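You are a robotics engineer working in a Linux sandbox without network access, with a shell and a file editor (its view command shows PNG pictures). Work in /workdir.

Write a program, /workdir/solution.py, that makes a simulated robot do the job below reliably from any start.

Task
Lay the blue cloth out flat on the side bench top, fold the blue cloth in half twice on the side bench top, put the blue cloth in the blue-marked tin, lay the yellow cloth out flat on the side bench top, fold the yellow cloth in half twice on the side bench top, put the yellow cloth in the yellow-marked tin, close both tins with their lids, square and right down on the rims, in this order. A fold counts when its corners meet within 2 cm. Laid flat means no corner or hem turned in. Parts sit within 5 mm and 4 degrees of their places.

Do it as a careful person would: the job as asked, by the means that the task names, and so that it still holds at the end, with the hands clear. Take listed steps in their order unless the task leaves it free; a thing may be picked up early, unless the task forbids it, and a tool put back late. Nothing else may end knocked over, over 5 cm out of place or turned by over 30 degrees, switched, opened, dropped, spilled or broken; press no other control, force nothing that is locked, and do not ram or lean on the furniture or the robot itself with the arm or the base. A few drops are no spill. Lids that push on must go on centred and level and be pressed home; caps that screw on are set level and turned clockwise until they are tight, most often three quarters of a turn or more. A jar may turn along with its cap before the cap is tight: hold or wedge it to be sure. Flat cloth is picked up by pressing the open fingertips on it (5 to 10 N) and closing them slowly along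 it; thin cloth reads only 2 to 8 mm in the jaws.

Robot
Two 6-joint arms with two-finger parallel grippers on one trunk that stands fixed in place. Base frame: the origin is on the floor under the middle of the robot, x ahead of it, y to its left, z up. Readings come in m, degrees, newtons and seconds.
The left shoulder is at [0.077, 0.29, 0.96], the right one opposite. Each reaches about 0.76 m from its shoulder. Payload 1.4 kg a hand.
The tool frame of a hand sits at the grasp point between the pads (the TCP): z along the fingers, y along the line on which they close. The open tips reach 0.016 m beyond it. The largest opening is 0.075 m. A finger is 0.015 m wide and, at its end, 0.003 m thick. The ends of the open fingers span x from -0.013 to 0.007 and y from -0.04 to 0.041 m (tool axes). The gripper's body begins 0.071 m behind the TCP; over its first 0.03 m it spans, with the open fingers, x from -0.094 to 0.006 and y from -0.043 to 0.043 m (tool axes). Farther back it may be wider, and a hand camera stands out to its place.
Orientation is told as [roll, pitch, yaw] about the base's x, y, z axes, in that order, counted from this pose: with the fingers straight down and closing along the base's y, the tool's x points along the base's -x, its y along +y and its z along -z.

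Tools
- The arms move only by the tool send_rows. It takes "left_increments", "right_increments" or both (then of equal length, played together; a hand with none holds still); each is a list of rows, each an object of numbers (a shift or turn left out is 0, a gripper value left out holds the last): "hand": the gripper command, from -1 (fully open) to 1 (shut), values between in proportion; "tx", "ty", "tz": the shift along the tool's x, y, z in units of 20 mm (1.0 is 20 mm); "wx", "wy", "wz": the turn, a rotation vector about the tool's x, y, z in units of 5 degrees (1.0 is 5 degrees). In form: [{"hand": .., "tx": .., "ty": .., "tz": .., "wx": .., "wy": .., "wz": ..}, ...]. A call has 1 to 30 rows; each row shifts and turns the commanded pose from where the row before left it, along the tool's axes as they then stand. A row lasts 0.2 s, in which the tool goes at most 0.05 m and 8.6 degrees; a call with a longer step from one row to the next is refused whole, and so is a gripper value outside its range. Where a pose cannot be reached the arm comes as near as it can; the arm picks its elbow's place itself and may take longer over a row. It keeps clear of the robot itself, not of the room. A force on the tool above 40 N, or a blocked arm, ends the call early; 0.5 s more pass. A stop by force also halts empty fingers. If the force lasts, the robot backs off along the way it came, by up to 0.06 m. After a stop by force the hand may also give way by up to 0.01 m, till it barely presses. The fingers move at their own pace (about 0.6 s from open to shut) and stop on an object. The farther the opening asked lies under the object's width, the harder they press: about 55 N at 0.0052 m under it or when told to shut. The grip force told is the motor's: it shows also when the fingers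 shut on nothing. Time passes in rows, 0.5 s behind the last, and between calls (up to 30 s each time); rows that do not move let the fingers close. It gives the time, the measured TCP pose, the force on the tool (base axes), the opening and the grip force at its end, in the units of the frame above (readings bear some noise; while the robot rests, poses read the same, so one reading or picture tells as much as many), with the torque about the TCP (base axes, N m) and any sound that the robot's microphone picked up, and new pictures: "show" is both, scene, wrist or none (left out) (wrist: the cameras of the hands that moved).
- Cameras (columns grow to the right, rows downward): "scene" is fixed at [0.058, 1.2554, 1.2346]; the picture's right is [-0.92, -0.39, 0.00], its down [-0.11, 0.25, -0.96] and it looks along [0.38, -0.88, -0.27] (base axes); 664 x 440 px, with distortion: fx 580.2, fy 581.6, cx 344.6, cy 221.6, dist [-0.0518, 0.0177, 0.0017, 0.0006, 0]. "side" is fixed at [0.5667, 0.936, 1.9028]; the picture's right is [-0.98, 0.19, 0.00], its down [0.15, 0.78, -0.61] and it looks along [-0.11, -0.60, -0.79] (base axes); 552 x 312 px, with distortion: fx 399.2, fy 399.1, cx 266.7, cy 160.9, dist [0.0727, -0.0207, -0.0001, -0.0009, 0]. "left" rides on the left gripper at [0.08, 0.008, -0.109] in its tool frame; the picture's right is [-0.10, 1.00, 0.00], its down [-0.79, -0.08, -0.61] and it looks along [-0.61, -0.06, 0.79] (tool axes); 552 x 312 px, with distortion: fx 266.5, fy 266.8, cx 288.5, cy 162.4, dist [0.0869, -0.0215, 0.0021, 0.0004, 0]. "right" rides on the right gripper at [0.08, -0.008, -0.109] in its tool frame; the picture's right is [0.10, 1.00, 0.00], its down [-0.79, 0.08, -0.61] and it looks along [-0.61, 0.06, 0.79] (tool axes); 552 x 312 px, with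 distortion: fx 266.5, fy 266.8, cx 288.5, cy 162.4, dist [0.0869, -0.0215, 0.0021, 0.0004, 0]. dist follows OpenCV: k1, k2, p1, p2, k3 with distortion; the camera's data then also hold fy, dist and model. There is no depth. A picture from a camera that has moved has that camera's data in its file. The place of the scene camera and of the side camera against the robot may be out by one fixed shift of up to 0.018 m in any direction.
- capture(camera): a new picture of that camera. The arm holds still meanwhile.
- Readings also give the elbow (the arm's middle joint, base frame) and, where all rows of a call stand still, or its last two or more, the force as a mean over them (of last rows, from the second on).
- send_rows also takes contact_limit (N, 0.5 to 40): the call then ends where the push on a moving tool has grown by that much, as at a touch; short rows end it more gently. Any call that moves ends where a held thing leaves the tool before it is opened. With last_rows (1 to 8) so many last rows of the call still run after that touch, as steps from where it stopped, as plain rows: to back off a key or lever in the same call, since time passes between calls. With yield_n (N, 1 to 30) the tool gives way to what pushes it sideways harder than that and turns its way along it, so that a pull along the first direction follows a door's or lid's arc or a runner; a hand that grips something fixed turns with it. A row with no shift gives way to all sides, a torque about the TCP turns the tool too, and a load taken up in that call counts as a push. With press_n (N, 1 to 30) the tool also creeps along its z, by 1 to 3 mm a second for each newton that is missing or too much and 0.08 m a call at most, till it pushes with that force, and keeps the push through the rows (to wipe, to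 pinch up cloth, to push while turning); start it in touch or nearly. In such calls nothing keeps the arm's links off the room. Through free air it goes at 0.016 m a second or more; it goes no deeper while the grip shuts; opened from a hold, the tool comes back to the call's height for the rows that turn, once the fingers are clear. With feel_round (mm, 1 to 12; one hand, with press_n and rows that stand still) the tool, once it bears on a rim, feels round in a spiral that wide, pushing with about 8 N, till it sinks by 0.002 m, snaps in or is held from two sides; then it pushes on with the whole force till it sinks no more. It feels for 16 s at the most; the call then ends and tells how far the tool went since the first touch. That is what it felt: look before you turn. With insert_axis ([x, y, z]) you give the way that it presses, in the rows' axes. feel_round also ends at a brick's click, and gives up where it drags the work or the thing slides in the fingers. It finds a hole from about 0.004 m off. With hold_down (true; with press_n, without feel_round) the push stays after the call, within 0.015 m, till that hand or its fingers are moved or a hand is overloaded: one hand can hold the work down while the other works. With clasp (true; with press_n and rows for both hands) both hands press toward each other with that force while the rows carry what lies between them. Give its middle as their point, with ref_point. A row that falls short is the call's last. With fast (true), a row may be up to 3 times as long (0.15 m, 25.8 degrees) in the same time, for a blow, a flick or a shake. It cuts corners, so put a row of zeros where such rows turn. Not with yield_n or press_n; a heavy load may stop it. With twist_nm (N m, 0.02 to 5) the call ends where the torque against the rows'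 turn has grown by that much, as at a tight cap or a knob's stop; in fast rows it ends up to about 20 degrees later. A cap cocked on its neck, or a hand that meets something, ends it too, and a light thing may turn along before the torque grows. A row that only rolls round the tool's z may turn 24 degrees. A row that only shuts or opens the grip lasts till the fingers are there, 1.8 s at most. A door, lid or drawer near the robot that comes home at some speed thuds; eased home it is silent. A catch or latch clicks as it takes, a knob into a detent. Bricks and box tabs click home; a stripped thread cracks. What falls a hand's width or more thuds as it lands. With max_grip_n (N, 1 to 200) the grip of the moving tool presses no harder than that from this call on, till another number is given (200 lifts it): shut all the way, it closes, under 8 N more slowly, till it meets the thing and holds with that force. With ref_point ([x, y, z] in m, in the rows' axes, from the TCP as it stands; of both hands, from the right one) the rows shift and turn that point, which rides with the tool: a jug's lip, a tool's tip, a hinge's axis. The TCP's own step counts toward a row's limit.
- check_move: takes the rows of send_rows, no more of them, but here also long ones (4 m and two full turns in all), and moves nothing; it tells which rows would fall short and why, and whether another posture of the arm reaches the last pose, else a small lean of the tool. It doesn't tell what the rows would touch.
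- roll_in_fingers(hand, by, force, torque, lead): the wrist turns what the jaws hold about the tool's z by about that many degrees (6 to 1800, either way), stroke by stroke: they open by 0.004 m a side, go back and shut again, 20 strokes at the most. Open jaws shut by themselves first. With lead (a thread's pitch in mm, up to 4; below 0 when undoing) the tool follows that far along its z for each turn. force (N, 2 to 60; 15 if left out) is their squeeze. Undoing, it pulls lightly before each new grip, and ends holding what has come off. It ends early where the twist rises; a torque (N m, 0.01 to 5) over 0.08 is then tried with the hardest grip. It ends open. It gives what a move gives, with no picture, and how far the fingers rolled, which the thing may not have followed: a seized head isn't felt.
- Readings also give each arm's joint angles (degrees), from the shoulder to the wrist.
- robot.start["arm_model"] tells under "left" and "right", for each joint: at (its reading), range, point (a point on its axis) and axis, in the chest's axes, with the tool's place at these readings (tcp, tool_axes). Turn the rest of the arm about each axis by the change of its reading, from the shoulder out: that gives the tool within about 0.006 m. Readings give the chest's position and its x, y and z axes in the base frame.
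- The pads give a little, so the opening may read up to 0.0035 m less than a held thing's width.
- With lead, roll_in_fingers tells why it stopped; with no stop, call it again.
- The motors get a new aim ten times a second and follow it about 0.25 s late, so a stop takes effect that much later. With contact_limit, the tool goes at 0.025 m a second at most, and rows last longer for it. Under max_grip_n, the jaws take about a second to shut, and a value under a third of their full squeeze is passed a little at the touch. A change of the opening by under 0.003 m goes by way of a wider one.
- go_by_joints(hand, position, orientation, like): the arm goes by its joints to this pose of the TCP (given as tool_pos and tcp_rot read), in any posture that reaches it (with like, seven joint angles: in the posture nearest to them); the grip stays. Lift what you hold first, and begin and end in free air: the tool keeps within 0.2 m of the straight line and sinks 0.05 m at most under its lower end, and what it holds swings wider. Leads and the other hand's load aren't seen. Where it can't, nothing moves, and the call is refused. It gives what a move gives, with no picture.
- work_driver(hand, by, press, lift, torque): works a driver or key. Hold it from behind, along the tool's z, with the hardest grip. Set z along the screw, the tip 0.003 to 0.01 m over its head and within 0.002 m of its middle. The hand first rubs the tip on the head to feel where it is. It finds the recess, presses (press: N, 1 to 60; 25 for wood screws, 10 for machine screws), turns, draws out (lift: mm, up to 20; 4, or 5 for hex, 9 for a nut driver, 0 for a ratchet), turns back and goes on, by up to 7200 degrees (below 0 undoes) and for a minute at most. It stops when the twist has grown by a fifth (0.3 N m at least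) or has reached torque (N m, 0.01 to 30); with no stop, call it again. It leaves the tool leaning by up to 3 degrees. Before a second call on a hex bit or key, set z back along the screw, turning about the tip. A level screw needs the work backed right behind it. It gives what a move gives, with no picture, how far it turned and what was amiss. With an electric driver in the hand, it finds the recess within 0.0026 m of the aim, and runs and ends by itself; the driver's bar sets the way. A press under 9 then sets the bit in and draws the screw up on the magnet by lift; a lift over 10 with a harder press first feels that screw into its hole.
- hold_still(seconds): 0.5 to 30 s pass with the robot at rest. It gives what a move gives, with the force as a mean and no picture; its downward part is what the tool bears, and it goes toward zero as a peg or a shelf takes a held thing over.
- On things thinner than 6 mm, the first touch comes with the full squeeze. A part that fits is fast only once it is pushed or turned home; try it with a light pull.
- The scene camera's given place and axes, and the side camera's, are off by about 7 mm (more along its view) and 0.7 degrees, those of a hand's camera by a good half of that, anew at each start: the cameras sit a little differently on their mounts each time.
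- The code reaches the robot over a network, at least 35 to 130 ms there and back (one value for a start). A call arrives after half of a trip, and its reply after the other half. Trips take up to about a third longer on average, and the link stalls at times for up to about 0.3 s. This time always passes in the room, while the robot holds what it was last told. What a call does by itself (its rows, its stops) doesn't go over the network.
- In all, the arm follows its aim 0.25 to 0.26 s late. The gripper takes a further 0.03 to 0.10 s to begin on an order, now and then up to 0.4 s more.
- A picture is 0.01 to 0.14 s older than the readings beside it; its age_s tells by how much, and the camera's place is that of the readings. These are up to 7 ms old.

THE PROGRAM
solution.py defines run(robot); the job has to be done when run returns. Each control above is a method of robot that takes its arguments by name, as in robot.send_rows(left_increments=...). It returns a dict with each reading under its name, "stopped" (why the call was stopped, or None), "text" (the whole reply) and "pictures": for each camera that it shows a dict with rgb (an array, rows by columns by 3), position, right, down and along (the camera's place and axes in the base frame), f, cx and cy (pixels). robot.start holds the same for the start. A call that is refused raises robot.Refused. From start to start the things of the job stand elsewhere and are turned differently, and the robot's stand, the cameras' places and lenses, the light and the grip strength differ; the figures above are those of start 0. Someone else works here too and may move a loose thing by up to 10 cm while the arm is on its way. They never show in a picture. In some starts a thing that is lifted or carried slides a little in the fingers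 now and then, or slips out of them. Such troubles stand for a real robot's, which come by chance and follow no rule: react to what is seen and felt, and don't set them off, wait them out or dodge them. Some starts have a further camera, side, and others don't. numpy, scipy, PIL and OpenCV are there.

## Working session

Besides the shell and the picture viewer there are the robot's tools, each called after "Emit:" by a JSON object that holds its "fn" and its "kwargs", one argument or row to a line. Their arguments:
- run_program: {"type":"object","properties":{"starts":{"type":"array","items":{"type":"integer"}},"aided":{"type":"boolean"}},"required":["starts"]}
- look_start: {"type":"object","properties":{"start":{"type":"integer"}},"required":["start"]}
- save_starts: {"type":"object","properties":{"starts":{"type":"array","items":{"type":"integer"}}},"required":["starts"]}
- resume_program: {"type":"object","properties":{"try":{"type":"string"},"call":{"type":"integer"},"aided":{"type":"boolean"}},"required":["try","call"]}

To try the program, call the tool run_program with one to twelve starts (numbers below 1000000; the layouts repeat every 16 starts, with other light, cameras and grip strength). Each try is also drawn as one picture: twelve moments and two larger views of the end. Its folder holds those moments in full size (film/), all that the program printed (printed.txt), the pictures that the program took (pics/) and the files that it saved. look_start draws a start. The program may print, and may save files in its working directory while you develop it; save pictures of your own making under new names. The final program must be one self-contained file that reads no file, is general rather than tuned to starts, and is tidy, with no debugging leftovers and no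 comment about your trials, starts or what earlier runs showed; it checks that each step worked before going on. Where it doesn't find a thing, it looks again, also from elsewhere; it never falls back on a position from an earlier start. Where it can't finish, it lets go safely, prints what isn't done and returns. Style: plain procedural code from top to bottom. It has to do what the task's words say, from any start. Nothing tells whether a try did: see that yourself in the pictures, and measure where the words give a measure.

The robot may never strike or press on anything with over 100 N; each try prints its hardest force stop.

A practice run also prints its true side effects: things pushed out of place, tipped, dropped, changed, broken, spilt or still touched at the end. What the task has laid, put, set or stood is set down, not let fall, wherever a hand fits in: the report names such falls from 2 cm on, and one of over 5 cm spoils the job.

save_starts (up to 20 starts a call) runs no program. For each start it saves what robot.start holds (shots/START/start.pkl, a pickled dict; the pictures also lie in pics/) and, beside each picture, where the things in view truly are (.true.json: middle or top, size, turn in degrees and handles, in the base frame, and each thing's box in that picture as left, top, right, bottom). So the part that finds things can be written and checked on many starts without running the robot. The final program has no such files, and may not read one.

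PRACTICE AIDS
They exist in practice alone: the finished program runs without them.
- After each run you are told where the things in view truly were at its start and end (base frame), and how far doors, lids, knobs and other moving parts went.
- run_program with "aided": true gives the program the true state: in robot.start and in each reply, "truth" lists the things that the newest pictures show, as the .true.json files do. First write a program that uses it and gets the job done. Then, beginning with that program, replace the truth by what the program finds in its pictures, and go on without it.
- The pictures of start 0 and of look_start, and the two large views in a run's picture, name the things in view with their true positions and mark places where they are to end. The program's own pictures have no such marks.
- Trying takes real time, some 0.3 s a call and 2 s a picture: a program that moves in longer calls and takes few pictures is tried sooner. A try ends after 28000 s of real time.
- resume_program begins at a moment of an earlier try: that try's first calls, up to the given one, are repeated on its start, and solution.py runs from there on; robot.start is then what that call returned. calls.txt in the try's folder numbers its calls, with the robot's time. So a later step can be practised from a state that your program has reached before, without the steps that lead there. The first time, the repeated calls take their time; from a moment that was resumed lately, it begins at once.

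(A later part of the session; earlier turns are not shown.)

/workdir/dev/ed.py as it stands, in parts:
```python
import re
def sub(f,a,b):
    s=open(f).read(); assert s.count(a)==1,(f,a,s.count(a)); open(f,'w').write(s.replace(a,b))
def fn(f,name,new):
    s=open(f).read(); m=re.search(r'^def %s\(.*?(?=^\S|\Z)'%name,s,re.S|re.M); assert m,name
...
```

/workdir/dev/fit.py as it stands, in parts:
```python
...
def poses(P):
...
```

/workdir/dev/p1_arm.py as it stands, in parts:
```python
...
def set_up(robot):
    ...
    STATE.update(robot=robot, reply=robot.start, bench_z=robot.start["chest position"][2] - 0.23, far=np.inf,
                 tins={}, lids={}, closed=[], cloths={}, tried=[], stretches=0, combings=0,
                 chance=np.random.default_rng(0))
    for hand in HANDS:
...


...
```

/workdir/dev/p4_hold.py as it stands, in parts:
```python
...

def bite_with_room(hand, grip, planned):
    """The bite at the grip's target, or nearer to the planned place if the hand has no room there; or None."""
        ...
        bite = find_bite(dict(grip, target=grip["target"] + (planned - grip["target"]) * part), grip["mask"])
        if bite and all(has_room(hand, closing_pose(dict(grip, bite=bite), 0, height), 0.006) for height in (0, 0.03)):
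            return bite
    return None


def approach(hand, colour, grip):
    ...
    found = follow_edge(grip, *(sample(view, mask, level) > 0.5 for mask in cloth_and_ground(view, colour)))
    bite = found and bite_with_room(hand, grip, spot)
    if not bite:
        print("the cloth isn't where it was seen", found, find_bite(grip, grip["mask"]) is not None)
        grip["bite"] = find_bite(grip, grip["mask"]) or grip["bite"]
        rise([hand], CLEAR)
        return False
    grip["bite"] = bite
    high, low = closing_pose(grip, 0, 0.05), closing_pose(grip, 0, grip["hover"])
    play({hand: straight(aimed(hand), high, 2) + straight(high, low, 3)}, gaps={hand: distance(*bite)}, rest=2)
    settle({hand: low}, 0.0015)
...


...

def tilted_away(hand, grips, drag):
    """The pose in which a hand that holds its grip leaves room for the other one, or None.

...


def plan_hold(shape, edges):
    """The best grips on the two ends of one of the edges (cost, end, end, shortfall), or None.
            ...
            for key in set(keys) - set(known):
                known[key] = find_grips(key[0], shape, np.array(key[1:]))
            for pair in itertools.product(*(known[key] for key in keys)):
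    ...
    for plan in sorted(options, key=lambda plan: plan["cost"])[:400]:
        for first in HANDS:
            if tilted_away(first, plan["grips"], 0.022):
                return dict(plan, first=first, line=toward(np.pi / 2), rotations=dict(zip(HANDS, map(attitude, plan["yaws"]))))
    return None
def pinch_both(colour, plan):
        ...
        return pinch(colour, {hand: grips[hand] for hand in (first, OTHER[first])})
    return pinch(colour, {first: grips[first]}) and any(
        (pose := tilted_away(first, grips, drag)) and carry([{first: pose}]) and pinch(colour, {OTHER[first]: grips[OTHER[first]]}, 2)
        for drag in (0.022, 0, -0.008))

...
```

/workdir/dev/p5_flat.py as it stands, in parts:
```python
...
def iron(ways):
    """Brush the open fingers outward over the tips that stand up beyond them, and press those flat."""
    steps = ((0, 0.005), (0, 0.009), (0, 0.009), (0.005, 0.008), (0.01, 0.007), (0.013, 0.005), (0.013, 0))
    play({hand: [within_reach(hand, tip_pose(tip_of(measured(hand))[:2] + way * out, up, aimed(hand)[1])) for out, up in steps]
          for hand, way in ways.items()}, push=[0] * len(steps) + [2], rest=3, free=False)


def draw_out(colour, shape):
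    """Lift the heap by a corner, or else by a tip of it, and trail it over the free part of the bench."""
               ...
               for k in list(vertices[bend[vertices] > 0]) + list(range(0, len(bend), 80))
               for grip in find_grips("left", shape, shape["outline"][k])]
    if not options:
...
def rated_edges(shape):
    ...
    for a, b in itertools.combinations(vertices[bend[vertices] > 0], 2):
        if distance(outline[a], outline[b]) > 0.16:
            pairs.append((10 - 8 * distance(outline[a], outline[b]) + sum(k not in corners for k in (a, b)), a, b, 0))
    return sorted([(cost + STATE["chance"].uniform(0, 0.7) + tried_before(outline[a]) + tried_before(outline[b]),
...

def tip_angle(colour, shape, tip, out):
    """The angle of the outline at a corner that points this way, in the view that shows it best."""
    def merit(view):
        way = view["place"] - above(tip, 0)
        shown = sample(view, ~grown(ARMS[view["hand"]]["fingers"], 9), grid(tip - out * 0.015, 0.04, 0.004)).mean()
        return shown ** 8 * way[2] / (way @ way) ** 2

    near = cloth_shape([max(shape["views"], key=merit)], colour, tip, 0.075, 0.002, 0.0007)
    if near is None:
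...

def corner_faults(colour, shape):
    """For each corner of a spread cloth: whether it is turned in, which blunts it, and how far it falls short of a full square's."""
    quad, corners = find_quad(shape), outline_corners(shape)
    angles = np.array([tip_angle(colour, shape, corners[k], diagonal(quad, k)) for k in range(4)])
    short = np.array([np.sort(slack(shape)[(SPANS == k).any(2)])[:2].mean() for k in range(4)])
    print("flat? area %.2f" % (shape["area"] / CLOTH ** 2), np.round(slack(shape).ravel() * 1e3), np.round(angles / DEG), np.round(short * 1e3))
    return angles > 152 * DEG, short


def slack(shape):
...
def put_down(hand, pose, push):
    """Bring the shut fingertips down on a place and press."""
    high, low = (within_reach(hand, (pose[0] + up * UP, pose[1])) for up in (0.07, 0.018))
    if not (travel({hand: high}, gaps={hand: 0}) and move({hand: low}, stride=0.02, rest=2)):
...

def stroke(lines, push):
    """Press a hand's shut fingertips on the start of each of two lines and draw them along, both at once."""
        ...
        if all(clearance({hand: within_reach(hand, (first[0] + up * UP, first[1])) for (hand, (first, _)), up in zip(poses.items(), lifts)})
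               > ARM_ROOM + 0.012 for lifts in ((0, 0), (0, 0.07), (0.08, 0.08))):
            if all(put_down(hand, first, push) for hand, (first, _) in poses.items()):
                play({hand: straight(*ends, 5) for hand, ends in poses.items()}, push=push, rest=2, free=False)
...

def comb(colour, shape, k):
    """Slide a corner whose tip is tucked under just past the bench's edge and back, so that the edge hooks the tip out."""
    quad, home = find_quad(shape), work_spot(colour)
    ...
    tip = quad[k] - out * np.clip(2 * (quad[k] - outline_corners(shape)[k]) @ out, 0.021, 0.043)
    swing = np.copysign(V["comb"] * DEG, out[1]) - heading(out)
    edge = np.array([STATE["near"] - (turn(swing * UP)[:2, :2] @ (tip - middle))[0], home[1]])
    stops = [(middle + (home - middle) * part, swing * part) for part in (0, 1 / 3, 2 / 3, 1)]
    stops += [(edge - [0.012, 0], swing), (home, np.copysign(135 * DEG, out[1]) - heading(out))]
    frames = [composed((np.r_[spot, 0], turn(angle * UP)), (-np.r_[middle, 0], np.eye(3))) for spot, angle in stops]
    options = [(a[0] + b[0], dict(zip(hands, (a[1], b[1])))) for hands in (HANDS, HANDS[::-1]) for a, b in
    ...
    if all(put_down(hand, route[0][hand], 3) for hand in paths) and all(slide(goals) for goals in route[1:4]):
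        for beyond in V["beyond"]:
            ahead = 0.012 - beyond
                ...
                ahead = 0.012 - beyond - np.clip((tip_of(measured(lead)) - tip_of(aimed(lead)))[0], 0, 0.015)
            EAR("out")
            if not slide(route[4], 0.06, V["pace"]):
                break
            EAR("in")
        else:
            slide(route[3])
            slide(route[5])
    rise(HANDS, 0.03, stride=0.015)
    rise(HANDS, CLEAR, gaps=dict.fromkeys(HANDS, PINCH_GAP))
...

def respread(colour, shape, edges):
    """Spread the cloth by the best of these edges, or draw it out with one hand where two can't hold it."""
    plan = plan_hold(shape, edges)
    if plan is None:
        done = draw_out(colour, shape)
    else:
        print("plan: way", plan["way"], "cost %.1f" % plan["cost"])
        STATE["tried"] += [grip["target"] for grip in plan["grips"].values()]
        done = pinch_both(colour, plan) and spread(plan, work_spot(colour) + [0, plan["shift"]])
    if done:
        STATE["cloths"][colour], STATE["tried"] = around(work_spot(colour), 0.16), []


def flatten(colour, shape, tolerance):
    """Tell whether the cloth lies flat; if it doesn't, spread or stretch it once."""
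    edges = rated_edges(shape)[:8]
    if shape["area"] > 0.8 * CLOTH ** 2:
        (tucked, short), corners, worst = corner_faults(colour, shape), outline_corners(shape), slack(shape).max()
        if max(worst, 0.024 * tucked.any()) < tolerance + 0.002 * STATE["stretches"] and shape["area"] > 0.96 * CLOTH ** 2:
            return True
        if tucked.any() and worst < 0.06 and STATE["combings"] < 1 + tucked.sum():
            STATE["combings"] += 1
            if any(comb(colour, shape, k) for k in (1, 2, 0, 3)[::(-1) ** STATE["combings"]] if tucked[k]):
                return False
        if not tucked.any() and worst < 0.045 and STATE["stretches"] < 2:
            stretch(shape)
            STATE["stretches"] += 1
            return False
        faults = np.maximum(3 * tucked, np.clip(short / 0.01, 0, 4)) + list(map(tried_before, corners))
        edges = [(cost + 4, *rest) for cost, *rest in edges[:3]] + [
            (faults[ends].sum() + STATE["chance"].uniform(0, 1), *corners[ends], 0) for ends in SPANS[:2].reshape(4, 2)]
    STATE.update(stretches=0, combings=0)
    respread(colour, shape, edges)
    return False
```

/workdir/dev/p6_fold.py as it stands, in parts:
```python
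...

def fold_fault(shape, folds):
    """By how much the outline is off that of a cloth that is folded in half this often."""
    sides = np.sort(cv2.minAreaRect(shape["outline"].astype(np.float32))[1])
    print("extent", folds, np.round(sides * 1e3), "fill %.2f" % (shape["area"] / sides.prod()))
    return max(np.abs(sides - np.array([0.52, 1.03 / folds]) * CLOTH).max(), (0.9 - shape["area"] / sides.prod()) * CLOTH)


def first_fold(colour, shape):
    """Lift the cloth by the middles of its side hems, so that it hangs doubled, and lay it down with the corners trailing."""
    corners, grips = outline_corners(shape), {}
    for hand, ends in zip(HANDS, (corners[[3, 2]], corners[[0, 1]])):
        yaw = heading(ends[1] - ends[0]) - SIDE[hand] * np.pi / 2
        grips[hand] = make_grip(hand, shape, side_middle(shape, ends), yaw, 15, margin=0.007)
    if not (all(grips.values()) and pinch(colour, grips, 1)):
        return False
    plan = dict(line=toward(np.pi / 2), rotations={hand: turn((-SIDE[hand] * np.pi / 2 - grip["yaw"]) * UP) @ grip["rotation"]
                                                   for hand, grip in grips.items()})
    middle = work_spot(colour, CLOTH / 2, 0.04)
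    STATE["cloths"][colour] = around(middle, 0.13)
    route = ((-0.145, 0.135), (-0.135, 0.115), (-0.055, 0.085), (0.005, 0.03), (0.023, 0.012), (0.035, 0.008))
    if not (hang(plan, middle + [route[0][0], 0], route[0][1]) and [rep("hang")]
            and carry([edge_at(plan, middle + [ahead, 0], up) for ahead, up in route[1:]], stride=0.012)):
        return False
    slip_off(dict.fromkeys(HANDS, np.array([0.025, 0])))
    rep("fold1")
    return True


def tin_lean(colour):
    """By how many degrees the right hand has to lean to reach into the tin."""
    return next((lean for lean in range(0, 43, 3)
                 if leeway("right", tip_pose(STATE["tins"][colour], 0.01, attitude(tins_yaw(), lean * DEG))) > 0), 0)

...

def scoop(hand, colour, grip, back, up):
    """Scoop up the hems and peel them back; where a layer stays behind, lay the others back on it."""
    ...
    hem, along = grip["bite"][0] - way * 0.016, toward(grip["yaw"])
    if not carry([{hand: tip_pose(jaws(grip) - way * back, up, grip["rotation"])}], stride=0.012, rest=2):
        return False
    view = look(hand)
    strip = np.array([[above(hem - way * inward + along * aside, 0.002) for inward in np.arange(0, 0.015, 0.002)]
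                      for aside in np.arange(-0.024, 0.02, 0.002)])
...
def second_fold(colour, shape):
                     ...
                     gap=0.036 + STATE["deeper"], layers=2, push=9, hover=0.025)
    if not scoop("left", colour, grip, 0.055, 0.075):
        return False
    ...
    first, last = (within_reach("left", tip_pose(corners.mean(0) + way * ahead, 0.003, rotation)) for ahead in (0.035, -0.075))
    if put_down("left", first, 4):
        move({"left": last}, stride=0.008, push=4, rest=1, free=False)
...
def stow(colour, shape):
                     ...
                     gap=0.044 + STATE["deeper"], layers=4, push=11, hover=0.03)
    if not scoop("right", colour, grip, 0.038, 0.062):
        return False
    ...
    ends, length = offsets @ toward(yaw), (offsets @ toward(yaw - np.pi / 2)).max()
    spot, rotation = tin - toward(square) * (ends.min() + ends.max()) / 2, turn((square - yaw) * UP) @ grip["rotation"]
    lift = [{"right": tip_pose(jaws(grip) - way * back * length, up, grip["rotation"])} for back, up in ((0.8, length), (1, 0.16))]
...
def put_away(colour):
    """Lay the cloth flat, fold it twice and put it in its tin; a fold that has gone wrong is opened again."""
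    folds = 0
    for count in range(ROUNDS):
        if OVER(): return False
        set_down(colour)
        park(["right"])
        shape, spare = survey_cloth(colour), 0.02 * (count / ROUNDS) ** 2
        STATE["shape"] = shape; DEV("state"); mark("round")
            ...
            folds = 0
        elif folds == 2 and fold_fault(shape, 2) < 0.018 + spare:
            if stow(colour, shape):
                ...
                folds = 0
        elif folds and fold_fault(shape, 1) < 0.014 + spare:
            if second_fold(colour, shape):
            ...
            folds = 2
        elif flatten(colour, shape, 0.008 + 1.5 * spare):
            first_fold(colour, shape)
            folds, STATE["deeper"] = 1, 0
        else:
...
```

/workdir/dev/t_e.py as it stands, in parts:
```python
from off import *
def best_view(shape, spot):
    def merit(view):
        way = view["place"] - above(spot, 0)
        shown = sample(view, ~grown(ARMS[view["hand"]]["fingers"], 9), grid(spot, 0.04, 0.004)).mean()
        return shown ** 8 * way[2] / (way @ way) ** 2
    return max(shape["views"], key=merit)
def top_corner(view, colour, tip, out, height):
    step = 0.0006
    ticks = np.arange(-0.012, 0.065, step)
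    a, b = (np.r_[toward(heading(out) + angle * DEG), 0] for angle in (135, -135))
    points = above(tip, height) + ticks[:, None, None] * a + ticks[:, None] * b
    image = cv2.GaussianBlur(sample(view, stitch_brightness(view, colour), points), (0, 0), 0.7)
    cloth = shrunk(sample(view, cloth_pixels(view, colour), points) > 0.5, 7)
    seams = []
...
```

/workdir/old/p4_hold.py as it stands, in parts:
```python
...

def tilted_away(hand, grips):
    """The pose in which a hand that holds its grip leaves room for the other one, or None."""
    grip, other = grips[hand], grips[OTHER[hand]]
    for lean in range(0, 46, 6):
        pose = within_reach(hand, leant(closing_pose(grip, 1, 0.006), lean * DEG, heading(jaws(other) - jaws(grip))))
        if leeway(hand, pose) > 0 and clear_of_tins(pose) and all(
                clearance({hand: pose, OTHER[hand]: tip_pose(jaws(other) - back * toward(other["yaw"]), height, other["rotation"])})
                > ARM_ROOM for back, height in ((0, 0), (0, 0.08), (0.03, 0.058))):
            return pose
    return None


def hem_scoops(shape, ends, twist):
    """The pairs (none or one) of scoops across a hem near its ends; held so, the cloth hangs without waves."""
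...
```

```bash
cd /workdir/dev; for f in p[1-8]_*.py; do cp $f ../old/${f%.py}_j.py; done; python3 - <<'E'
from ed import *
f='p4_hold.py'
sub(f,'''        if bite and all(has_room(hand, closing_pose(dict(grip, bite=bite), 0, height), 0.006) for height in (0, 0.03)):
            return bite
''','''        if bite and all(has_room(hand, closing_pose(dict(grip, bite=bite), 0, height), 0.006) for height in (0, 0.03)):
            return bite
''')
fn(f,'bite_with_room','''
def fit_bite(hand, grip, planned):
    """Put the bite at the grip's target, or nearer to the planned place if the hand has no room there; tell whether it fits."""
    for part in (0, 0.3, 0.6, 1):
        bite = find_bite(dict(grip, target=grip["target"] + (planned - grip["target"]) * part), grip["mask"])
        for lean in (0, 4, -4, 8, 12) if bite else ():
            option = dict(grip, bite=bite, rotation=leant((UP, grip["rotation"]), lean * DEG, grip["yaw"])[1])
            if all(has_room(hand, closing_pose(option, 0, height), 0.006) for height in (0, 0.03)):
                grip.update(option)
                return True
    return False
''')
sub(f,'''    bite = found and bite_with_room(hand, grip, spot)
    if not bite:
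        print("the cloth isn't where it was seen", found, find_bite(grip, grip["mask"]) is not None)
        grip["bite"] = find_bite(grip, grip["mask"]) or grip["bite"]
''','''    if not (found and fit_bite(hand, grip, spot)):
        print("the cloth isn't where it was seen", found, find_bite(grip, grip["mask"]) is not None)
''')
sub(f,'''    grip["bite"] = bite
    high, low''','''    high, low''')
sub(f,'gaps={hand: distance(*bite)}','gaps={hand: distance(*grip["bite"])}')
fn(f,'find_grips','''
def find_grips(hand, shape, target, gap):
    """All ways for the hand to pinch the cloth next to the target."""
    yaws = heading(target - ARMS[hand]["base"][:2]) + np.arange(-105, 106, 15) * DEG
    return [grip for yaw in yaws if (grip := make_grip(hand, shape, target, yaw, gap=gap))]
''')
sub(f,'def plan_hold(shape, edges):','def plan_hold(shape, edges, gap):')
sub(f,'np.array(key[1:]))','np.array(key[1:]), gap)')
sub(f,'''        for first in HANDS:
            if tilted''','''        for first in sorted(HANDS, key=lambda hand: -distance(jaws(plan["grips"][hand]), ARMS[hand]["base"])):
            if tilted''')
fn(f,'tilted_away','''
def tilted_away(hand, grips):
    """The pose in which a hand that holds its grip leaves room for the other one, whose place it has dragged closer; or None."""
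    grip, other = grips[hand], grips[OTHER[hand]]
    between = unit(jaws(other) - jaws(grip))
    for spare, lean, way in itertools.product((0.02, 0.003), range(0, 57, 8), (heading(between), -SIDE[hand] * np.pi / 2)):
        pose = within_reach(hand, leant(closing_pose(grip, 1, 0.006), lean * DEG, way))
        if leeway(hand, pose) > 0 and clear_of_tins(pose) and all(
                clearance({hand: pose, OTHER[hand]: tip_pose(jaws(other) - between * 0.022, height, other["rotation"])}) > ARM_ROOM + spare
                for height in (0, 0.04, 0.08)):
            return pose
    return None
''')
sub(f,'''            if tilted_away(first, plan["grips"], 0.022):
                return dict(plan, first=first, line''','''            if pose := tilted_away(first, plan["grips"]):
                return dict(plan, first=first, waiting=pose, line''')
sub(f,'''    return pinch(colour, {first: grips[first]}) and any(
        (pose := tilted_away(first, grips, drag)) and carry([{first: pose}]) and pinch(colour, {OTHER[first]: grips[OTHER[first]]}, 2)
        for drag in (0.022, 0, -0.008))''','''    return pinch(colour, {first: grips[first]}) and carry([{first: plan["waiting"]}]) and pinch(colour, {OTHER[first]: grips[OTHER[first]]})''')

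f='p5_flat.py'
sub(f,'(0.013, 0.005), (0.013, 0))','(0.013, 0.005), (0.013, 0.003), (0.013, 0.001))')
sub(f,'push=[0] * len(steps) + [2], rest=3','push=[0] * len(steps) + [1, 2], rest=3')
sub(f,'def draw_out(colour, shape):','def draw_out(colour, shape, gap):')
sub(f,'find_grips("left", shape, shape["outline"][k])','find_grips("left", shape, shape["outline"][k], gap)')
sub(f,'''        if distance(outline[a], outline[b]) > 0.16:
            pairs.append((10 - 8 * distance(outline[a], outline[b]) + sum(k not in corners for k in (a, b)), a, b, 0))''',
'''        length = distance(outline[a], outline[b])
        if length > 0.16:
            crosswise = length > 1.17 * CLOTH and shape["area"] > 0.42 * CLOTH ** 2
            pairs.append((10 - 8 * length + 4 * crosswise + sum(k not in corners for k in (a, b)), a, b, 0))''')
sub(f,'''def tip_angle(colour, shape, tip, out):
    """The angle of the outline at a corner that points this way, in the view that shows it best."""
    def merit(view):
        way = view["place"] - above(tip, 0)
        shown = sample(view, ~grown(ARMS[view["hand"]]["fingers"], 9), grid(tip - out * 0.015, 0.04, 0.004)).mean()
        return shown ** 8 * way[2] / (way @ way) ** 2

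    near = cloth_shape([max(shape["views"], key=merit)], colour''','''def best_view(shape, spot):
    """The view that shows the spot from nearest and steepest, with no finger in the way."""
    def merit(view):
        way = view["place"] - above(spot, 0)
        shown = sample(view, ~grown(ARMS[view["hand"]]["fingers"], 9), grid(spot, 0.04, 0.004)).mean()
        return shown ** 8 * way[2] / (way @ way) ** 2

    return max(shape["views"], key=merit)


def tip_angle(colour, shape, tip, out):
    """The angle of the outline at a corner that points this way."""
    near = cloth_shape([best_view(shape, tip - out * 0.015)], colour''')
fn(f,'corner_faults','''
def corner_faults(colour, shape):
    """For each corner of a spread cloth: whether its tip curls down, which blunts it, whether it is turned in, and how far it falls short."""
    quad, corners = find_quad(shape), outline_corners(shape)
    angles = np.array([tip_angle(colour, shape, corners[k], diagonal(quad, k)) for k in range(4)])
    short = np.array([np.sort(slack(shape)[(SPANS == k).any(2)])[:2].mean() for k in range(4)])
    print("flat? area %.2f" % (shape["area"] / CLOTH ** 2), np.round(slack(shape).ravel() * 1e3), np.round(angles / DEG), np.round(off_outline(shape, quad) * 1e3))
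    return angles > 140 * DEG, (angles > 150 * DEG) & (off_outline(shape, quad) > 0.009), short
''')
fn(f,'put_down','''
def put_down(hand, pose, push, sweep=(0, 0)):
    """Bring the shut fingertips down on a place and press; they come in along the sweep."""
    high, *path = (within_reach(hand, (pose[0] + up * UP - back * np.r_[sweep, 0], pose[1]))
                   for back, up in ((0, 0.07), (1, 0.02), (1, 0.011), (0.7, 0.008), (0.4, 0.006), (0.1, 0.004), (0, 0)))
    if not (travel({hand: high}, gaps={hand: 0}) and move({hand: path[0]}, stride=0.02, rest=2)):
        return False
    settle({hand: path[0]}, 0.002)
    return play({hand: path[1:]}, push=[0] * 5 + [push / 2, push], rest=2, free=False)
''')
sub(f,'def stroke(lines, push):','def stroke(lines, sweeps, push):')
sub(f,'if all(put_down(hand, first, push) for hand, (first, _) in poses.items()):','if all(put_down(hand, poses[hand][0], push, sweep) for hand, sweep in zip(poses, sweeps)):')
sub(f,'> ARM_ROOM + 0.012 for lifts','> ARM_ROOM + 0.018 for lifts')
fn(f,'stretch','''
def stretch(shape, curled):
    """Press the tips flat and draw apart those between which the cloth is slackest; tell whether the hands could.

    The fingers come in over a tip that stands up from the inside, and over one that curls down from the outside.
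    """
    corners, quad, short = outline_corners(shape), find_quad(shape), slack(shape)
    worst = (short.max(1) - [0.004, 0.004, 0]).argmax() if short.max() > 0.005 else 2
    done = []
    for ends, length in zip(SPANS[worst], short[worst]):
        if length > 0.004 or curled[ends].any() or not STATE["stretches"]:
            spots = [corners[k] - diagonal(quad, k) * 0.008 for k in ends]
            done.append(stroke([[a, a + unit(a - b) * (max(length, 0) / 2 + 0.013)] for a, b in (spots, spots[::-1])],
                               [diagonal(quad, k) * (-0.008 if curled[k] else 0.016) for k in ends], 4))
    return any(done)
''')
sub(f,'''    stops += [(edge - [0.012, 0], swing), (home,''','''    stops += [(edge - [0.012, 0], swing), (edge - [0.045, 0], swing), (home,''')
sub(f,'np.copysign(V["comb"] * DEG, out[1])','np.copysign(angle * DEG, out[1])')
sub(f,'def comb(colour, shape, k):\n    """Slide a corner whose tip is tucked under just past the bench\'s edge and back, so that the edge hooks the tip out."""',
 'def comb(colour, shape, k, angle):\n    """Slide a corner whose tip is tucked under just past the bench\'s edge and back, so that the edge hooks the tip out.\n\n    The corner then points so many degrees off straight ahead.\n    """')
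sub(f,'turn(angle * UP)), (-np.r_[middle, 0], np.eye(3))) for spot, angle in stops]','turn(turned * UP)), (-np.r_[middle, 0], np.eye(3))) for spot, turned in stops]')
sub(f,'for beyond in V["beyond"]:','for beyond in (0.004, 0.011, 0.018):')
sub(f,'''            EAR("out")
            if not slide(route[4], 0.06, V["pace"]):
                break
            EAR("in")
        else:
            slide(route[3])
            slide(route[5])
''','''            slide(route[4], 0.06, 0.008)
        slide(route[3])
        slide(route[-1])
''')
fn(f,'respread','''
def respread(colour, shape, edges):
    """Spread the cloth by the best of these edges, or draw it out with one hand where two get no farther.

    If the last try didn't open it, the fingers take a narrower bite, which leaves the lower layers.
    """
    stalled = shape["area"] < min(STATE["area"] + 0.05 * CLOTH ** 2, 0.6 * CLOTH ** 2)
    STATE.update(area=shape["area"], stalls=(STATE["stalls"] + 1) * stalled, stretches=0, combings=0)
    gap = 0.033 if stalled else PINCH_GAP
    plan = None if STATE["stalls"] % 3 == 2 else plan_hold(shape, edges, gap)
    if plan is None:
        done = draw_out(colour, shape, gap)
    else:
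        print("plan: way", plan["way"], "cost %.1f" % plan["cost"])
        STATE["tried"] += [grip["target"] for grip in plan["grips"].values()]
        done = pinch_both(colour, plan) and spread(plan, work_spot(colour) + [0, plan["shift"]])
    if done:
        STATE["cloths"][colour], STATE["tried"] = around(work_spot(colour), 0.16), []
''')
fn(f,'flatten','''
def flatten(colour, shape, tolerance):
    """Tell whether the cloth lies flat, with its tips pressed; if it doesn't, spread, comb or stretch it once."""
    edges = rated_edges(shape)[:8]
    if shape["area"] > 0.8 * CLOTH ** 2:
        (curled, tucked, short), corners, worst = corner_faults(colour, shape), outline_corners(shape), slack(shape).max()
        fault = max(worst, 0.024 * tucked.any(), 0.011 * curled.any(), (0.99 - shape["area"] / CLOTH ** 2) * CLOTH)
        if STATE["stretches"] and fault < tolerance + 0.002 * STATE["stretches"]:
            return True
        if tucked.any() and worst < 0.06 and STATE["combings"] < 1 + tucked.sum():
            STATE.update(stretches=0, combings=STATE["combings"] + 1)
            if any(comb(colour, shape, k, angle) for k in (1, 2, 0, 3)[::(-1) ** STATE["combings"]] if tucked[k] for angle in (140, 155, 125)):
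                return False
        if worst < (0.025 if tucked.any() else 0.045) and STATE["stretches"] < (1 if tucked.any() else 3) and stretch(shape, curled):
            STATE["stretches"] += 1
            return False
        faults = np.maximum(3 * tucked, np.clip(short / 0.01, 0, 4)) + list(map(tried_before, corners))
        edges = [(cost + 4, *rest) for cost, *rest in edges[:3]] + [
            (faults[ends].sum() + STATE["chance"].uniform(0, 1), *corners[ends], 0) for ends in SPANS[:2].reshape(4, 2)]
    respread(colour, shape, edges)
    return False
''')

f='p6_fold.py'
fn(f,'fold_fault','''
def fold_fault(shape, folds):
    """How far the layers lie apart, by the outline of a cloth that is folded in half this often."""
    sides = np.sort(cv2.minAreaRect(shape["outline"].astype(np.float32))[1])
    print("extent", folds, np.round(sides * 1e3), "fill %.2f" % (shape["area"] / sides.prod()))
    return max(np.abs(sides * [2, folds] - 1.055 * CLOTH).max(), (0.95 - shape["area"] / sides.prod()) * CLOTH)


def corner_fault(colour, shape):
    """How far the top corner of the twice folded cloth, where its two seams meet, lies from the outline's corner.

    It is also at fault where the cloth inside those seams isn't plain: then another layer's edge lies there.
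    """
    tip, out = outline_corners(shape)[3], diagonal(find_quad(shape), 3)
    view = best_view(dict(views=shape["views"] + views_of("left", around(tip, 0.03), 1, True)), tip - out * 0.015)
    ticks = np.arange(-0.012, 0.07, 0.0006)
    a, b = (np.r_[toward(heading(out) + angle * DEG), 0] for angle in (135, -135))
    points = above(tip, 0.011) + ticks[:, None, None] * a + ticks[:, None] * b
    image, cloth = sample(view, stitch_brightness(view, colour), points), shrunk(sample(view, cloth_pixels(view, colour), points) > 0.5, 7)
    seams = []
    for axis in (0, 1):
        smooth = ndimage.gaussian_filter(image, np.roll([0.7, 2.1], axis))
        ridge = np.clip((smooth - np.maximum(np.roll(smooth, 3, axis), np.roll(smooth, -3, axis))) / SEAM[colour], -0.5, 1) * cloth
        seams.append(np.max([np.mean([np.roll(ridge, (round(k * slope), -k), (axis, 1 - axis)) for k in range(3, 36, 2)], axis=0)
                             for slope in np.arange(-0.3, 0.31, 0.05)], axis=0))
    score = np.minimum(*seams)[:-48, :-48]
    row, column = np.unravel_index(score.argmax(), score.shape)
    shade = sample(view, np.log(view["rgb"].mean(2) + 5), points)
    detail = np.abs(ndimage.gaussian_filter(shade, 1.5) - ndimage.gaussian_filter(shade, 3.5))[row + 9:row + 45, column + 9:column + 45]
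    print("extent corner s%.2f d%.0f r%.0f" % (score.max(), distance(points[row, column], tip - out * 0.0055) * 1e3, np.percentile(detail, 97) * 1e3))
    return max(distance(points[row, column], tip - out * 0.0055), np.percentile(detail, 97) / 2)
''')
sub(f,'def scoop(hand, colour, grip, back, up):','def scoop(hand, colour, grip):')
sub(f,'tip_pose(jaws(grip) - way * back, up, grip["rotation"])}], stride=0.012, rest=2)','tip_pose(jaws(grip) - way * 0.055, 0.074, grip["rotation"])}], stride=0.012, rest=2)')
sub(f,'above(hem - way * inward + along * aside, 0.002) for inward in np.arange(0, 0.015, 0.002)]','above(jaws(grip) + way * out + along * aside, 0.002) for out in np.arange(-0.008, 0.015, 0.002)]')
sub(f,'scoop("left", colour, grip, 0.055, 0.075)','scoop("left", colour, grip)')
sub(f,'scoop("right", colour, grip, 0.038, 0.062)','scoop("right", colour, grip)')
sub(f,'tin - toward(square) * (ends.min() + ends.max()) / 2,','tin - toward(square) * (ends.min() + ends.max() - 0.008) / 2,')
sub(f,'elif folds == 2 and fold_fault(shape, 2) < 0.018 + spare:','elif folds == 2 and fold_fault(shape, 2) < 0.017 + spare and corner_fault(colour, shape) < 0.015 + spare:')
sub(f,'elif folds and fold_fault(shape, 1) < 0.014 + spare:','elif folds and fold_fault(shape, 1) < 0.01 + spare:')
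sub(f,'0.02 * (count / ROUNDS) ** 2','0.03 * (count / ROUNDS) ** 4')
sub(f,'flatten(colour, shape, 0.008 + 1.5 * spare)','flatten(colour, shape, 0.007 + spare)')
sub(f,'''    folds = 0
    for count''','''    folds = 0
    STATE.update(tried=[], area=0, stalls=0, stretches=0, combings=0)
    for count''')
sub(f,'''folds, STATE["deeper"] = 1, 0''','''folds, STATE["deeper"] = 1, 0''')
sub('p1_arm.py''',''' cloths={}, tried=[], stretches=0, combings=0,
                 chance''',''' cloths={}, chance''')
E
cat p7_lids.py; cat M build.py
```

```text
# ---------------------------------------------------------------- seeing tins and lids

LID, LID_TOP, SKIRT = 0.177, 0.01, 0.008
KNOB = 0.026  # height of the knob's head over the lid's lower edge
RIM, TIN_PITCH = 0.17, 0.182


def edge_map(views, points):
    """How much paler each point is than its surroundings, as a mean over the views."""
    total, count = 0, 0
    for view in views:
        clear = shrunk(sample(view, ~grown(ARMS[view["hand"]]["fingers"], 7), points) > 0.99, 3).astype(np.float32)
        pale = sample(view, np.log(view["rgb"][..., 2] + 10.0), points) * clear
        total += np.clip(pale - cv2.GaussianBlur(pale, (0, 0), 4) / (cv2.GaussianBlur(clear, (0, 0), 4) + 1e-3), -0.25, 0.25) * clear
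        count += clear
    return total / np.maximum(count, 1)


def square_sides(yaw, side, offsets, outs):
    """Points (out, side, point, xy) along the sides of a row of squares, moved outward by each of outs."""
    ticks = np.arange(-0.42, 0.421, 0.02)[:, None] * side
    return np.array([[np.vstack([toward(way) * (side / 2 + out) + toward(way + np.pi / 2) * ticks + toward(yaw) * offset
                                 for offset in offsets]) for way in yaw + np.arange(4) * np.pi / 2] for out in outs])


def fit_squares(views, middle, yaws, reach, height, side, offsets=(0.0,)):
    """Middle, yaw and the four sides' contrasts of a row of pale squares at this height, within reach of a place."""
    extent, found = 0.75 * side + max(offsets), []
    points = grid(middle, extent + reach, 0.002, height)
    edges, half = edge_map(views, points), int(extent / 0.002)
    for yaw in yaws:
        pattern = np.zeros((2 * half + 1, 2 * half + 1), np.float32)
        for band, sign in zip(square_sides(yaw, side, offsets, (-0.002, 0.002)), (1, -1)):
            np.add.at(pattern, tuple(np.round(band.reshape(-1, 2) / 0.002).astype(int).T + half), sign)
        _, contrast, _, (column, row) = cv2.minMaxLoc(cv2.matchTemplate(edges, pattern, cv2.TM_CCORR))
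        found.append((contrast, yaw, points[row + half, column + half, :2]))
    _, rough, middle = max(found, key=lambda fit: fit[0])
    points, outs, found = grid(middle, extent + 0.01, MAP_STEP, height), np.arange(-0.0065, 0.0066, 0.0005), []
    edges = edge_map(views, points)
    for yaw in rough + np.arange(-2, 2.1, 0.25) * DEG:
        cells = (middle + square_sides(yaw, side, offsets, outs) - points[0, 0, :2]) / MAP_STEP
        profile = ndimage.map_coordinates(edges, np.moveaxis(cells, -1, 0), order=1).mean(2)
        steps = profile[:-6] - profile[6:]
        out, weight = outs[steps.argmax(0) + 3], np.clip(steps.max(0) - 0.05, 1e-6, 0.1)
        shift = ((out * weight)[:2] - (out * weight)[2:]) / (weight[:2] + weight[2:])
        found.append((middle + turn(yaw * UP)[:2, :2] @ shift, yaw, steps.max(0)))
    return max(found, key=lambda fit: fit[2].sum())


def find_knobs(view):
    """Pixels of the heads of the black knobs that stand on something grey."""
    bright, clear = view["rgb"].max(2), ~grown(ARMS[view["hand"]]["fingers"], 7)
    dark = bright < 0.45 * cv2.morphologyEx(bright, cv2.MORPH_CLOSE, box(61))
    grey = ~dark & ~tint(view, "blue") & (view["rgb"][..., 2] > 0.66 * bright)
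    pixels = []
    for blob in blobs(closed(dark, 3) & clear, 80):
        depth = cv2.distanceTransform(np.pad(blob, 1).astype(np.uint8), cv2.DIST_L2, 5)[1:-1, 1:-1]
        pixel = np.argwhere(depth > 0.8 * depth.max()).mean(0)[::-1]
        head = above(on_level(view, pixel, KNOB)[0], KNOB)
        size = depth.max() / view["f"] * ((head - view["place"]) @ view["axes"][:, 2])
        ring = np.array([[above(spot, LID_TOP) for spot in around(head, radius)] for radius in (0.04, 0.05, 0.06)])
        if 0.008 < size < 0.02 and sample(view, grey & clear, ring).mean() > max(0.8 * sample(view, clear & ~blob, ring).mean(), 0.35):
            pixels.append(pixel)
    return pixels


def find_lids(views):
    """Middle, yaw and height over the bench of each lid whose knob shows in two of the views."""
    lids, bases = [], np.arange(-0.012, 0.07, 0.002)
    tracks = [np.vstack([on_level(view, pixel, base + KNOB) for base in bases]) for view in views for pixel in find_knobs(view)]
    for track in tracks:
        same = np.array([other for other in tracks if np.linalg.norm(other - track, axis=1).min() < 0.01])
        level = same.var(0).sum(1).argmin()
        knob, base = same[:, level].mean(0), bases[level] * (bases[level] > 0.011)
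        if len(same) > 1 and STATE["near"] < knob[0] < STATE["far"] and all(distance(knob, lid[0]) > 0.06 for lid in lids):
            spot, yaw, contrasts = fit_squares(views, knob, np.arange(-45, 45, 2) * DEG, 0.012, base + LID_TOP, LID)
            print("lid", np.round(knob * 1e3), np.round((spot - knob) * 1e3, 1), "%.0f" % (bases[level] * 1e3), len(same), contrasts)
            if np.sort(contrasts)[1] > (0.04 if base else 0.1):
                lids.append((knob if base else spot, yaw, base))
    return lids


def seek_lid(colour):
    """Look for the tin's lid where it was last, then all round the tins; the far tin gets the far lid."""
    middle, views = np.mean(list(STATE["tins"].values()), axis=0), []
    guess = STATE["lids"].get(colour, middle + [0.14 if colour == "yellow" else -0.1, -0.21])
    for spot in [guess, guess] + [middle + shift for shift in ([0.1, -0.25], [-0.1, -0.25], [0, 0], [0, 0.22])]:
        views += views_of("right", np.vstack([around(spot, 0.13), around(spot, 0.04)]), 3)
        lids = [lid for lid in find_lids(views[-6:]) if all(distance(lid[0], STATE["tins"][other]) > 0.04 for other in STATE["closed"])
                and (distance(lid[0], guess) < 0.13 or spot is not guess)]
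        if lids:
            return min(lids, key=lambda lid: distance(lid[0], guess))
    return None


def locate_tins():
    """Find the tins' rims anew, since the pair may have been moved; tell whether they were found."""
    for radius in (0.11, 0.2):
        a, b = (STATE["tins"][colour] for colour in COLOURS)
        views = views_of("right", np.vstack([around(a, radius), around(b, radius)]), 3)
        if views:
            middle, yaw, contrasts = fit_squares(views, (a + b) / 2, heading(b - a) + np.arange(-40, 41, 2) * DEG, 0.14,
                                                 TIN_HEIGHT, RIM, (-TIN_PITCH / 2, TIN_PITCH / 2))
            print("tins moved", np.round((middle - (a + b) / 2) * 1e3, 1), "%.1f" % (wrap(yaw - heading(b - a)) / DEG), contrasts)
            if np.sort(contrasts)[1] > 0.1:
                STATE["tins"] = {colour: middle + toward(yaw) * way * TIN_PITCH / 2 for colour, way in zip(COLOURS, (-1, 1))}
                return True
    return False


def tins_yaw():
    return wrap(heading(STATE["tins"]["yellow"] - STATE["tins"]["blue"]), np.pi / 2)


# ---------------------------------------------------------------- closing the tins

def composed(frame, pose):
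    """A pose given within a frame, in the frame's own parent."""
    return frame[0] + frame[1] @ pose[0], frame[1] @ pose[1]


def inverse(pose):
    return -pose[1].T @ pose[0], pose[1].T


def lid_route(colour):
    """Poses of a lid that hooks its outer corner over the tin, is drawn against it and comes down level."""
    tin, yaw = STATE["tins"][colour], tins_yaw()
    outward = unit(unit(tin - STATE["tins"][COLOURS[colour == "blue"]]) - toward(yaw + np.pi / 2))
    return [(above(tin + outward * out, TIN_HEIGHT + up), turn(tilt * DEG * np.cross(UP, np.r_[outward, 0])) @ turn(yaw * UP))
            for out, up, tilt in ((0.014, 0.035, 0), (0.014, 0.016, 4), (0.014, 0.002, 4), (-0.014, 0.001, 4), (-0.014, -0.004, 2),
                                  (-0.01, -0.006, 0), (0, -0.006, 0), (-0.002, -SKIRT, 0))]


def knob_grip(lid, goals):
    """The most upright pose of the right hand on the lid's knob, in the lid's frame, with which it reaches the goals too."""
    out = heading(lid[0] + goals[-1][0] - 2 * ARMS["right"]["base"]) - heading(lid[1][:, 0]) / 2
    options = []
    for lean in np.arange(0, 49, 2) * DEG:
        rotation = attitude(out, lean)
        grip = (KNOB + 0.005) * UP + rotation[:, 0] * 0.001, rotation
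        options.append((min(leeway("right", composed(pose, grip)) for pose in [lid, (lid[0] + 0.07 * UP, lid[1])] + goals), grip))
        if options[-1][0] > 4 * DEG:
            break
    return max(options, key=lambda option: option[0])[1]


def holds_knob():
    return 0.008 < STATE["reply"]["right_finger_gap"] < 0.035


def take_lid(spot, yaw, base, goals):
    """Grip the lid by its knob and lift it above the tins; return the grip, or None."""
    lid = above(spot, base), turn(yaw * UP)
    grip = knob_grip(lid, goals)
    pose = composed(lid, grip)
    back = pose[0] - 0.035 * pose[1][:, 2] + 0.025 * UP
    if not (travel({"right": within_reach("right", (back + 0.03 * UP, pose[1]))}, gaps={"right": OPEN})
            and move({"right": (back, pose[1])}, rest=2)):
        return None
    view = look("right")
    print("knob", [np.round((on_level(view, pixel, base + KNOB)[0] - spot) * 1e3, 1) for pixel in find_knobs(view)], "lean %.0f" % (np.arccos(-grip[1][2, 2] * 0.99999) / DEG), "leeway %.1f" % (leeway("right", pose) / DEG))
    if all(distance(on_level(view, pixel, base + KNOB)[0], spot) > 0.012 for pixel in find_knobs(view)):
        print("the lid isn't where it was seen")
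        return None
    move({"right": pose}, stride=0.015, gaps={"right": 0.05}, rest=2)
    settle({"right": pose}, 0.0015)
    if not (play({"right": [aimed("right")] * 5}, gaps={"right": [0.042, 0.034, 0.028, 0.022, 0]}, rest=2) and holds_knob()):
        return None
    grip = composed(inverse(lid), measured("right"))
    lifted = move({"right": composed((above(spot, TIN_HEIGHT + 0.035), lid[1]), grip)}, stride=0.015)
    return grip if lifted and holds_knob() else None


def put_lid(grip, route):
    """Carry the held lid along the route and press it down at its end; tell whether it stayed in the fingers."""
    poses = [composed(lid, grip) for lid in route]
    if not (move({"right": poses[0]}, stride=0.02) and move({"right": poses[1]}, stride=0.006, rest=2) and holds_knob()):
        return False
    settle({"right": poses[1]}, 0.002)
    path = [pose for a, b in zip(poses[1:], poses[2:]) for pose in straight(a, b, 5) + [b]]
    return play({"right": path + path[-1:] * 3}, push=[0] * len(path) + [3, 6], rest=2, free=False) and holds_knob()


def leave_lid():
    """Open the fingers and draw the hand back from the knob."""
    position, rotation = measured("right")
    play({"right": [(position, rotation)]}, gaps={"right": [0, 0, 0.026, 0.034, 0.05]}, rest=5)
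    move({"right": within_reach("right", (position - 0.03 * rotation[:, 2] + 0.03 * UP, rotation))}, stride=0.015)


def press_lid_home(colour):
    """Press on the lid's four corners; tell whether they are level and right down."""
    heights, top = [], TIN_HEIGHT - SKIRT + LID_TOP
    spots = [STATE["tins"][colour] + 0.088 * toward(tins_yaw() + angle * DEG) for angle in (-135, -45, 45, 135)]
    farthest = max(spots, key=lambda spot: distance(spot, ARMS["right"]["base"]))
    rotation = within_reach("right", tip_pose(farthest, top, attitude(heading(np.mean(spots, axis=0) - ARMS["right"]["base"][:2]))))[1]
    for spot in spots:
        over, down = (within_reach("right", tip_pose(spot, top + up, rotation)) for up in (0.022, 0))
        move({"right": over}, stride=0.025, gaps={"right": 0.01}, rest=1)
        play({"right": straight(over, down, 5)}, push=[0, 0, 0, 0, 0, 3, 6], rest=4, free=False)
        flex = 0.018 * distance(spot, ARMS["right"]["base"]) ** 2  # of the pressing arm, which its motors don't see
        heights.append(tip_of(measured("right"))[2] + flex - STATE["bench_z"] - top)
        move({"right": over}, stride=0.012)
    print("lid corners", np.round(np.array(heights) * 1e3, 1))
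    return np.ptp(heights) < 0.0037 and -0.006 < np.mean(heights) < 0.0068


def close_tin(colour):
    """Put the tin's lid on; a lid that doesn't come to sit right is laid on the bench and taken up anew."""
    for _ in range(16):
        lid = locate_tins() and seek_lid(colour)
        if not lid:
            return False
        spot, yaw, base = lid
        spare = np.mean(list(STATE["tins"].values()), axis=0) + [-0.06, 0.21]
        to_bench = [(above(spare, up), np.eye(3)) for up in (TIN_HEIGHT + 0.035, 0.03, 0.015, 0)]
        route = to_bench if base else lid_route(colour)
        grip = take_lid(spot, yaw, base, route)
        put = grip is not None and put_lid(grip, route)
        if grip is not None and not put and holds_knob():
            rise(["right"], TIN_HEIGHT + 0.035 + KNOB)
            route, put = to_bench, put_lid(grip, to_bench)
        STATE["lids"][colour] = measured("right")[0][:2]
        if ARMS["right"]["gap"] == 0:
            leave_lid()
        if put and route is not to_bench and press_lid_home(colour):
            STATE["closed"].append(colour)
            return True
    return False
#!/bin/bash
# M run starts... : compact chain log
R=$1; shift
for s in "$@"; do /workdir/dev/L ${R}_start$s "state|flat\?|plan|isn't|stroked|stance|swept|fold|extent|left behind|stowed|comb|ear (in|out)|in tin|laid back|\] tin|short: [^s]|short: stopped.*(force|robot)|Error|not done|NOTE" 170 | sed 's/state open/S/; s/the cloth isn.t where it was seen/ISNT/; s/plan: way/P/; s/array//g; s/{.kind.: 0}//' | awk '/ S 0\.[1-7]/{print $1,$2,$3; next}{print}' | tr '\n' '~' | sed 's/~\[[0-9]*\] \(P\|ISNT\)/ \1/g' | tr '~' '\n'; done
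import sys,glob
src=''.join(open(f).read() for f in sorted(glob.glob('/workdir/dev/p[0-9]_*.py')))
open('/workdir/dev/lib.py','w').write(src)
if len(sys.argv)>1 and sys.argv[1]=='lib': sys.exit()
if len(sys.argv)>1:
    src+=open('/workdir/dev/rec.py').read()+open(f'/workdir/dev/{sys.argv[1]}.py').read()+'''
_run = run
def run(robot):
    try: _run(Rec(robot))
    except Exception: print(traceback.format_exc()); builtins.print('CRASH', traceback.format_exc()[-300:])
    finally: dump()
'''
open('/workdir/solution.py','w').write(src.rstrip()+'\n'); compile(src,'s','exec')
```

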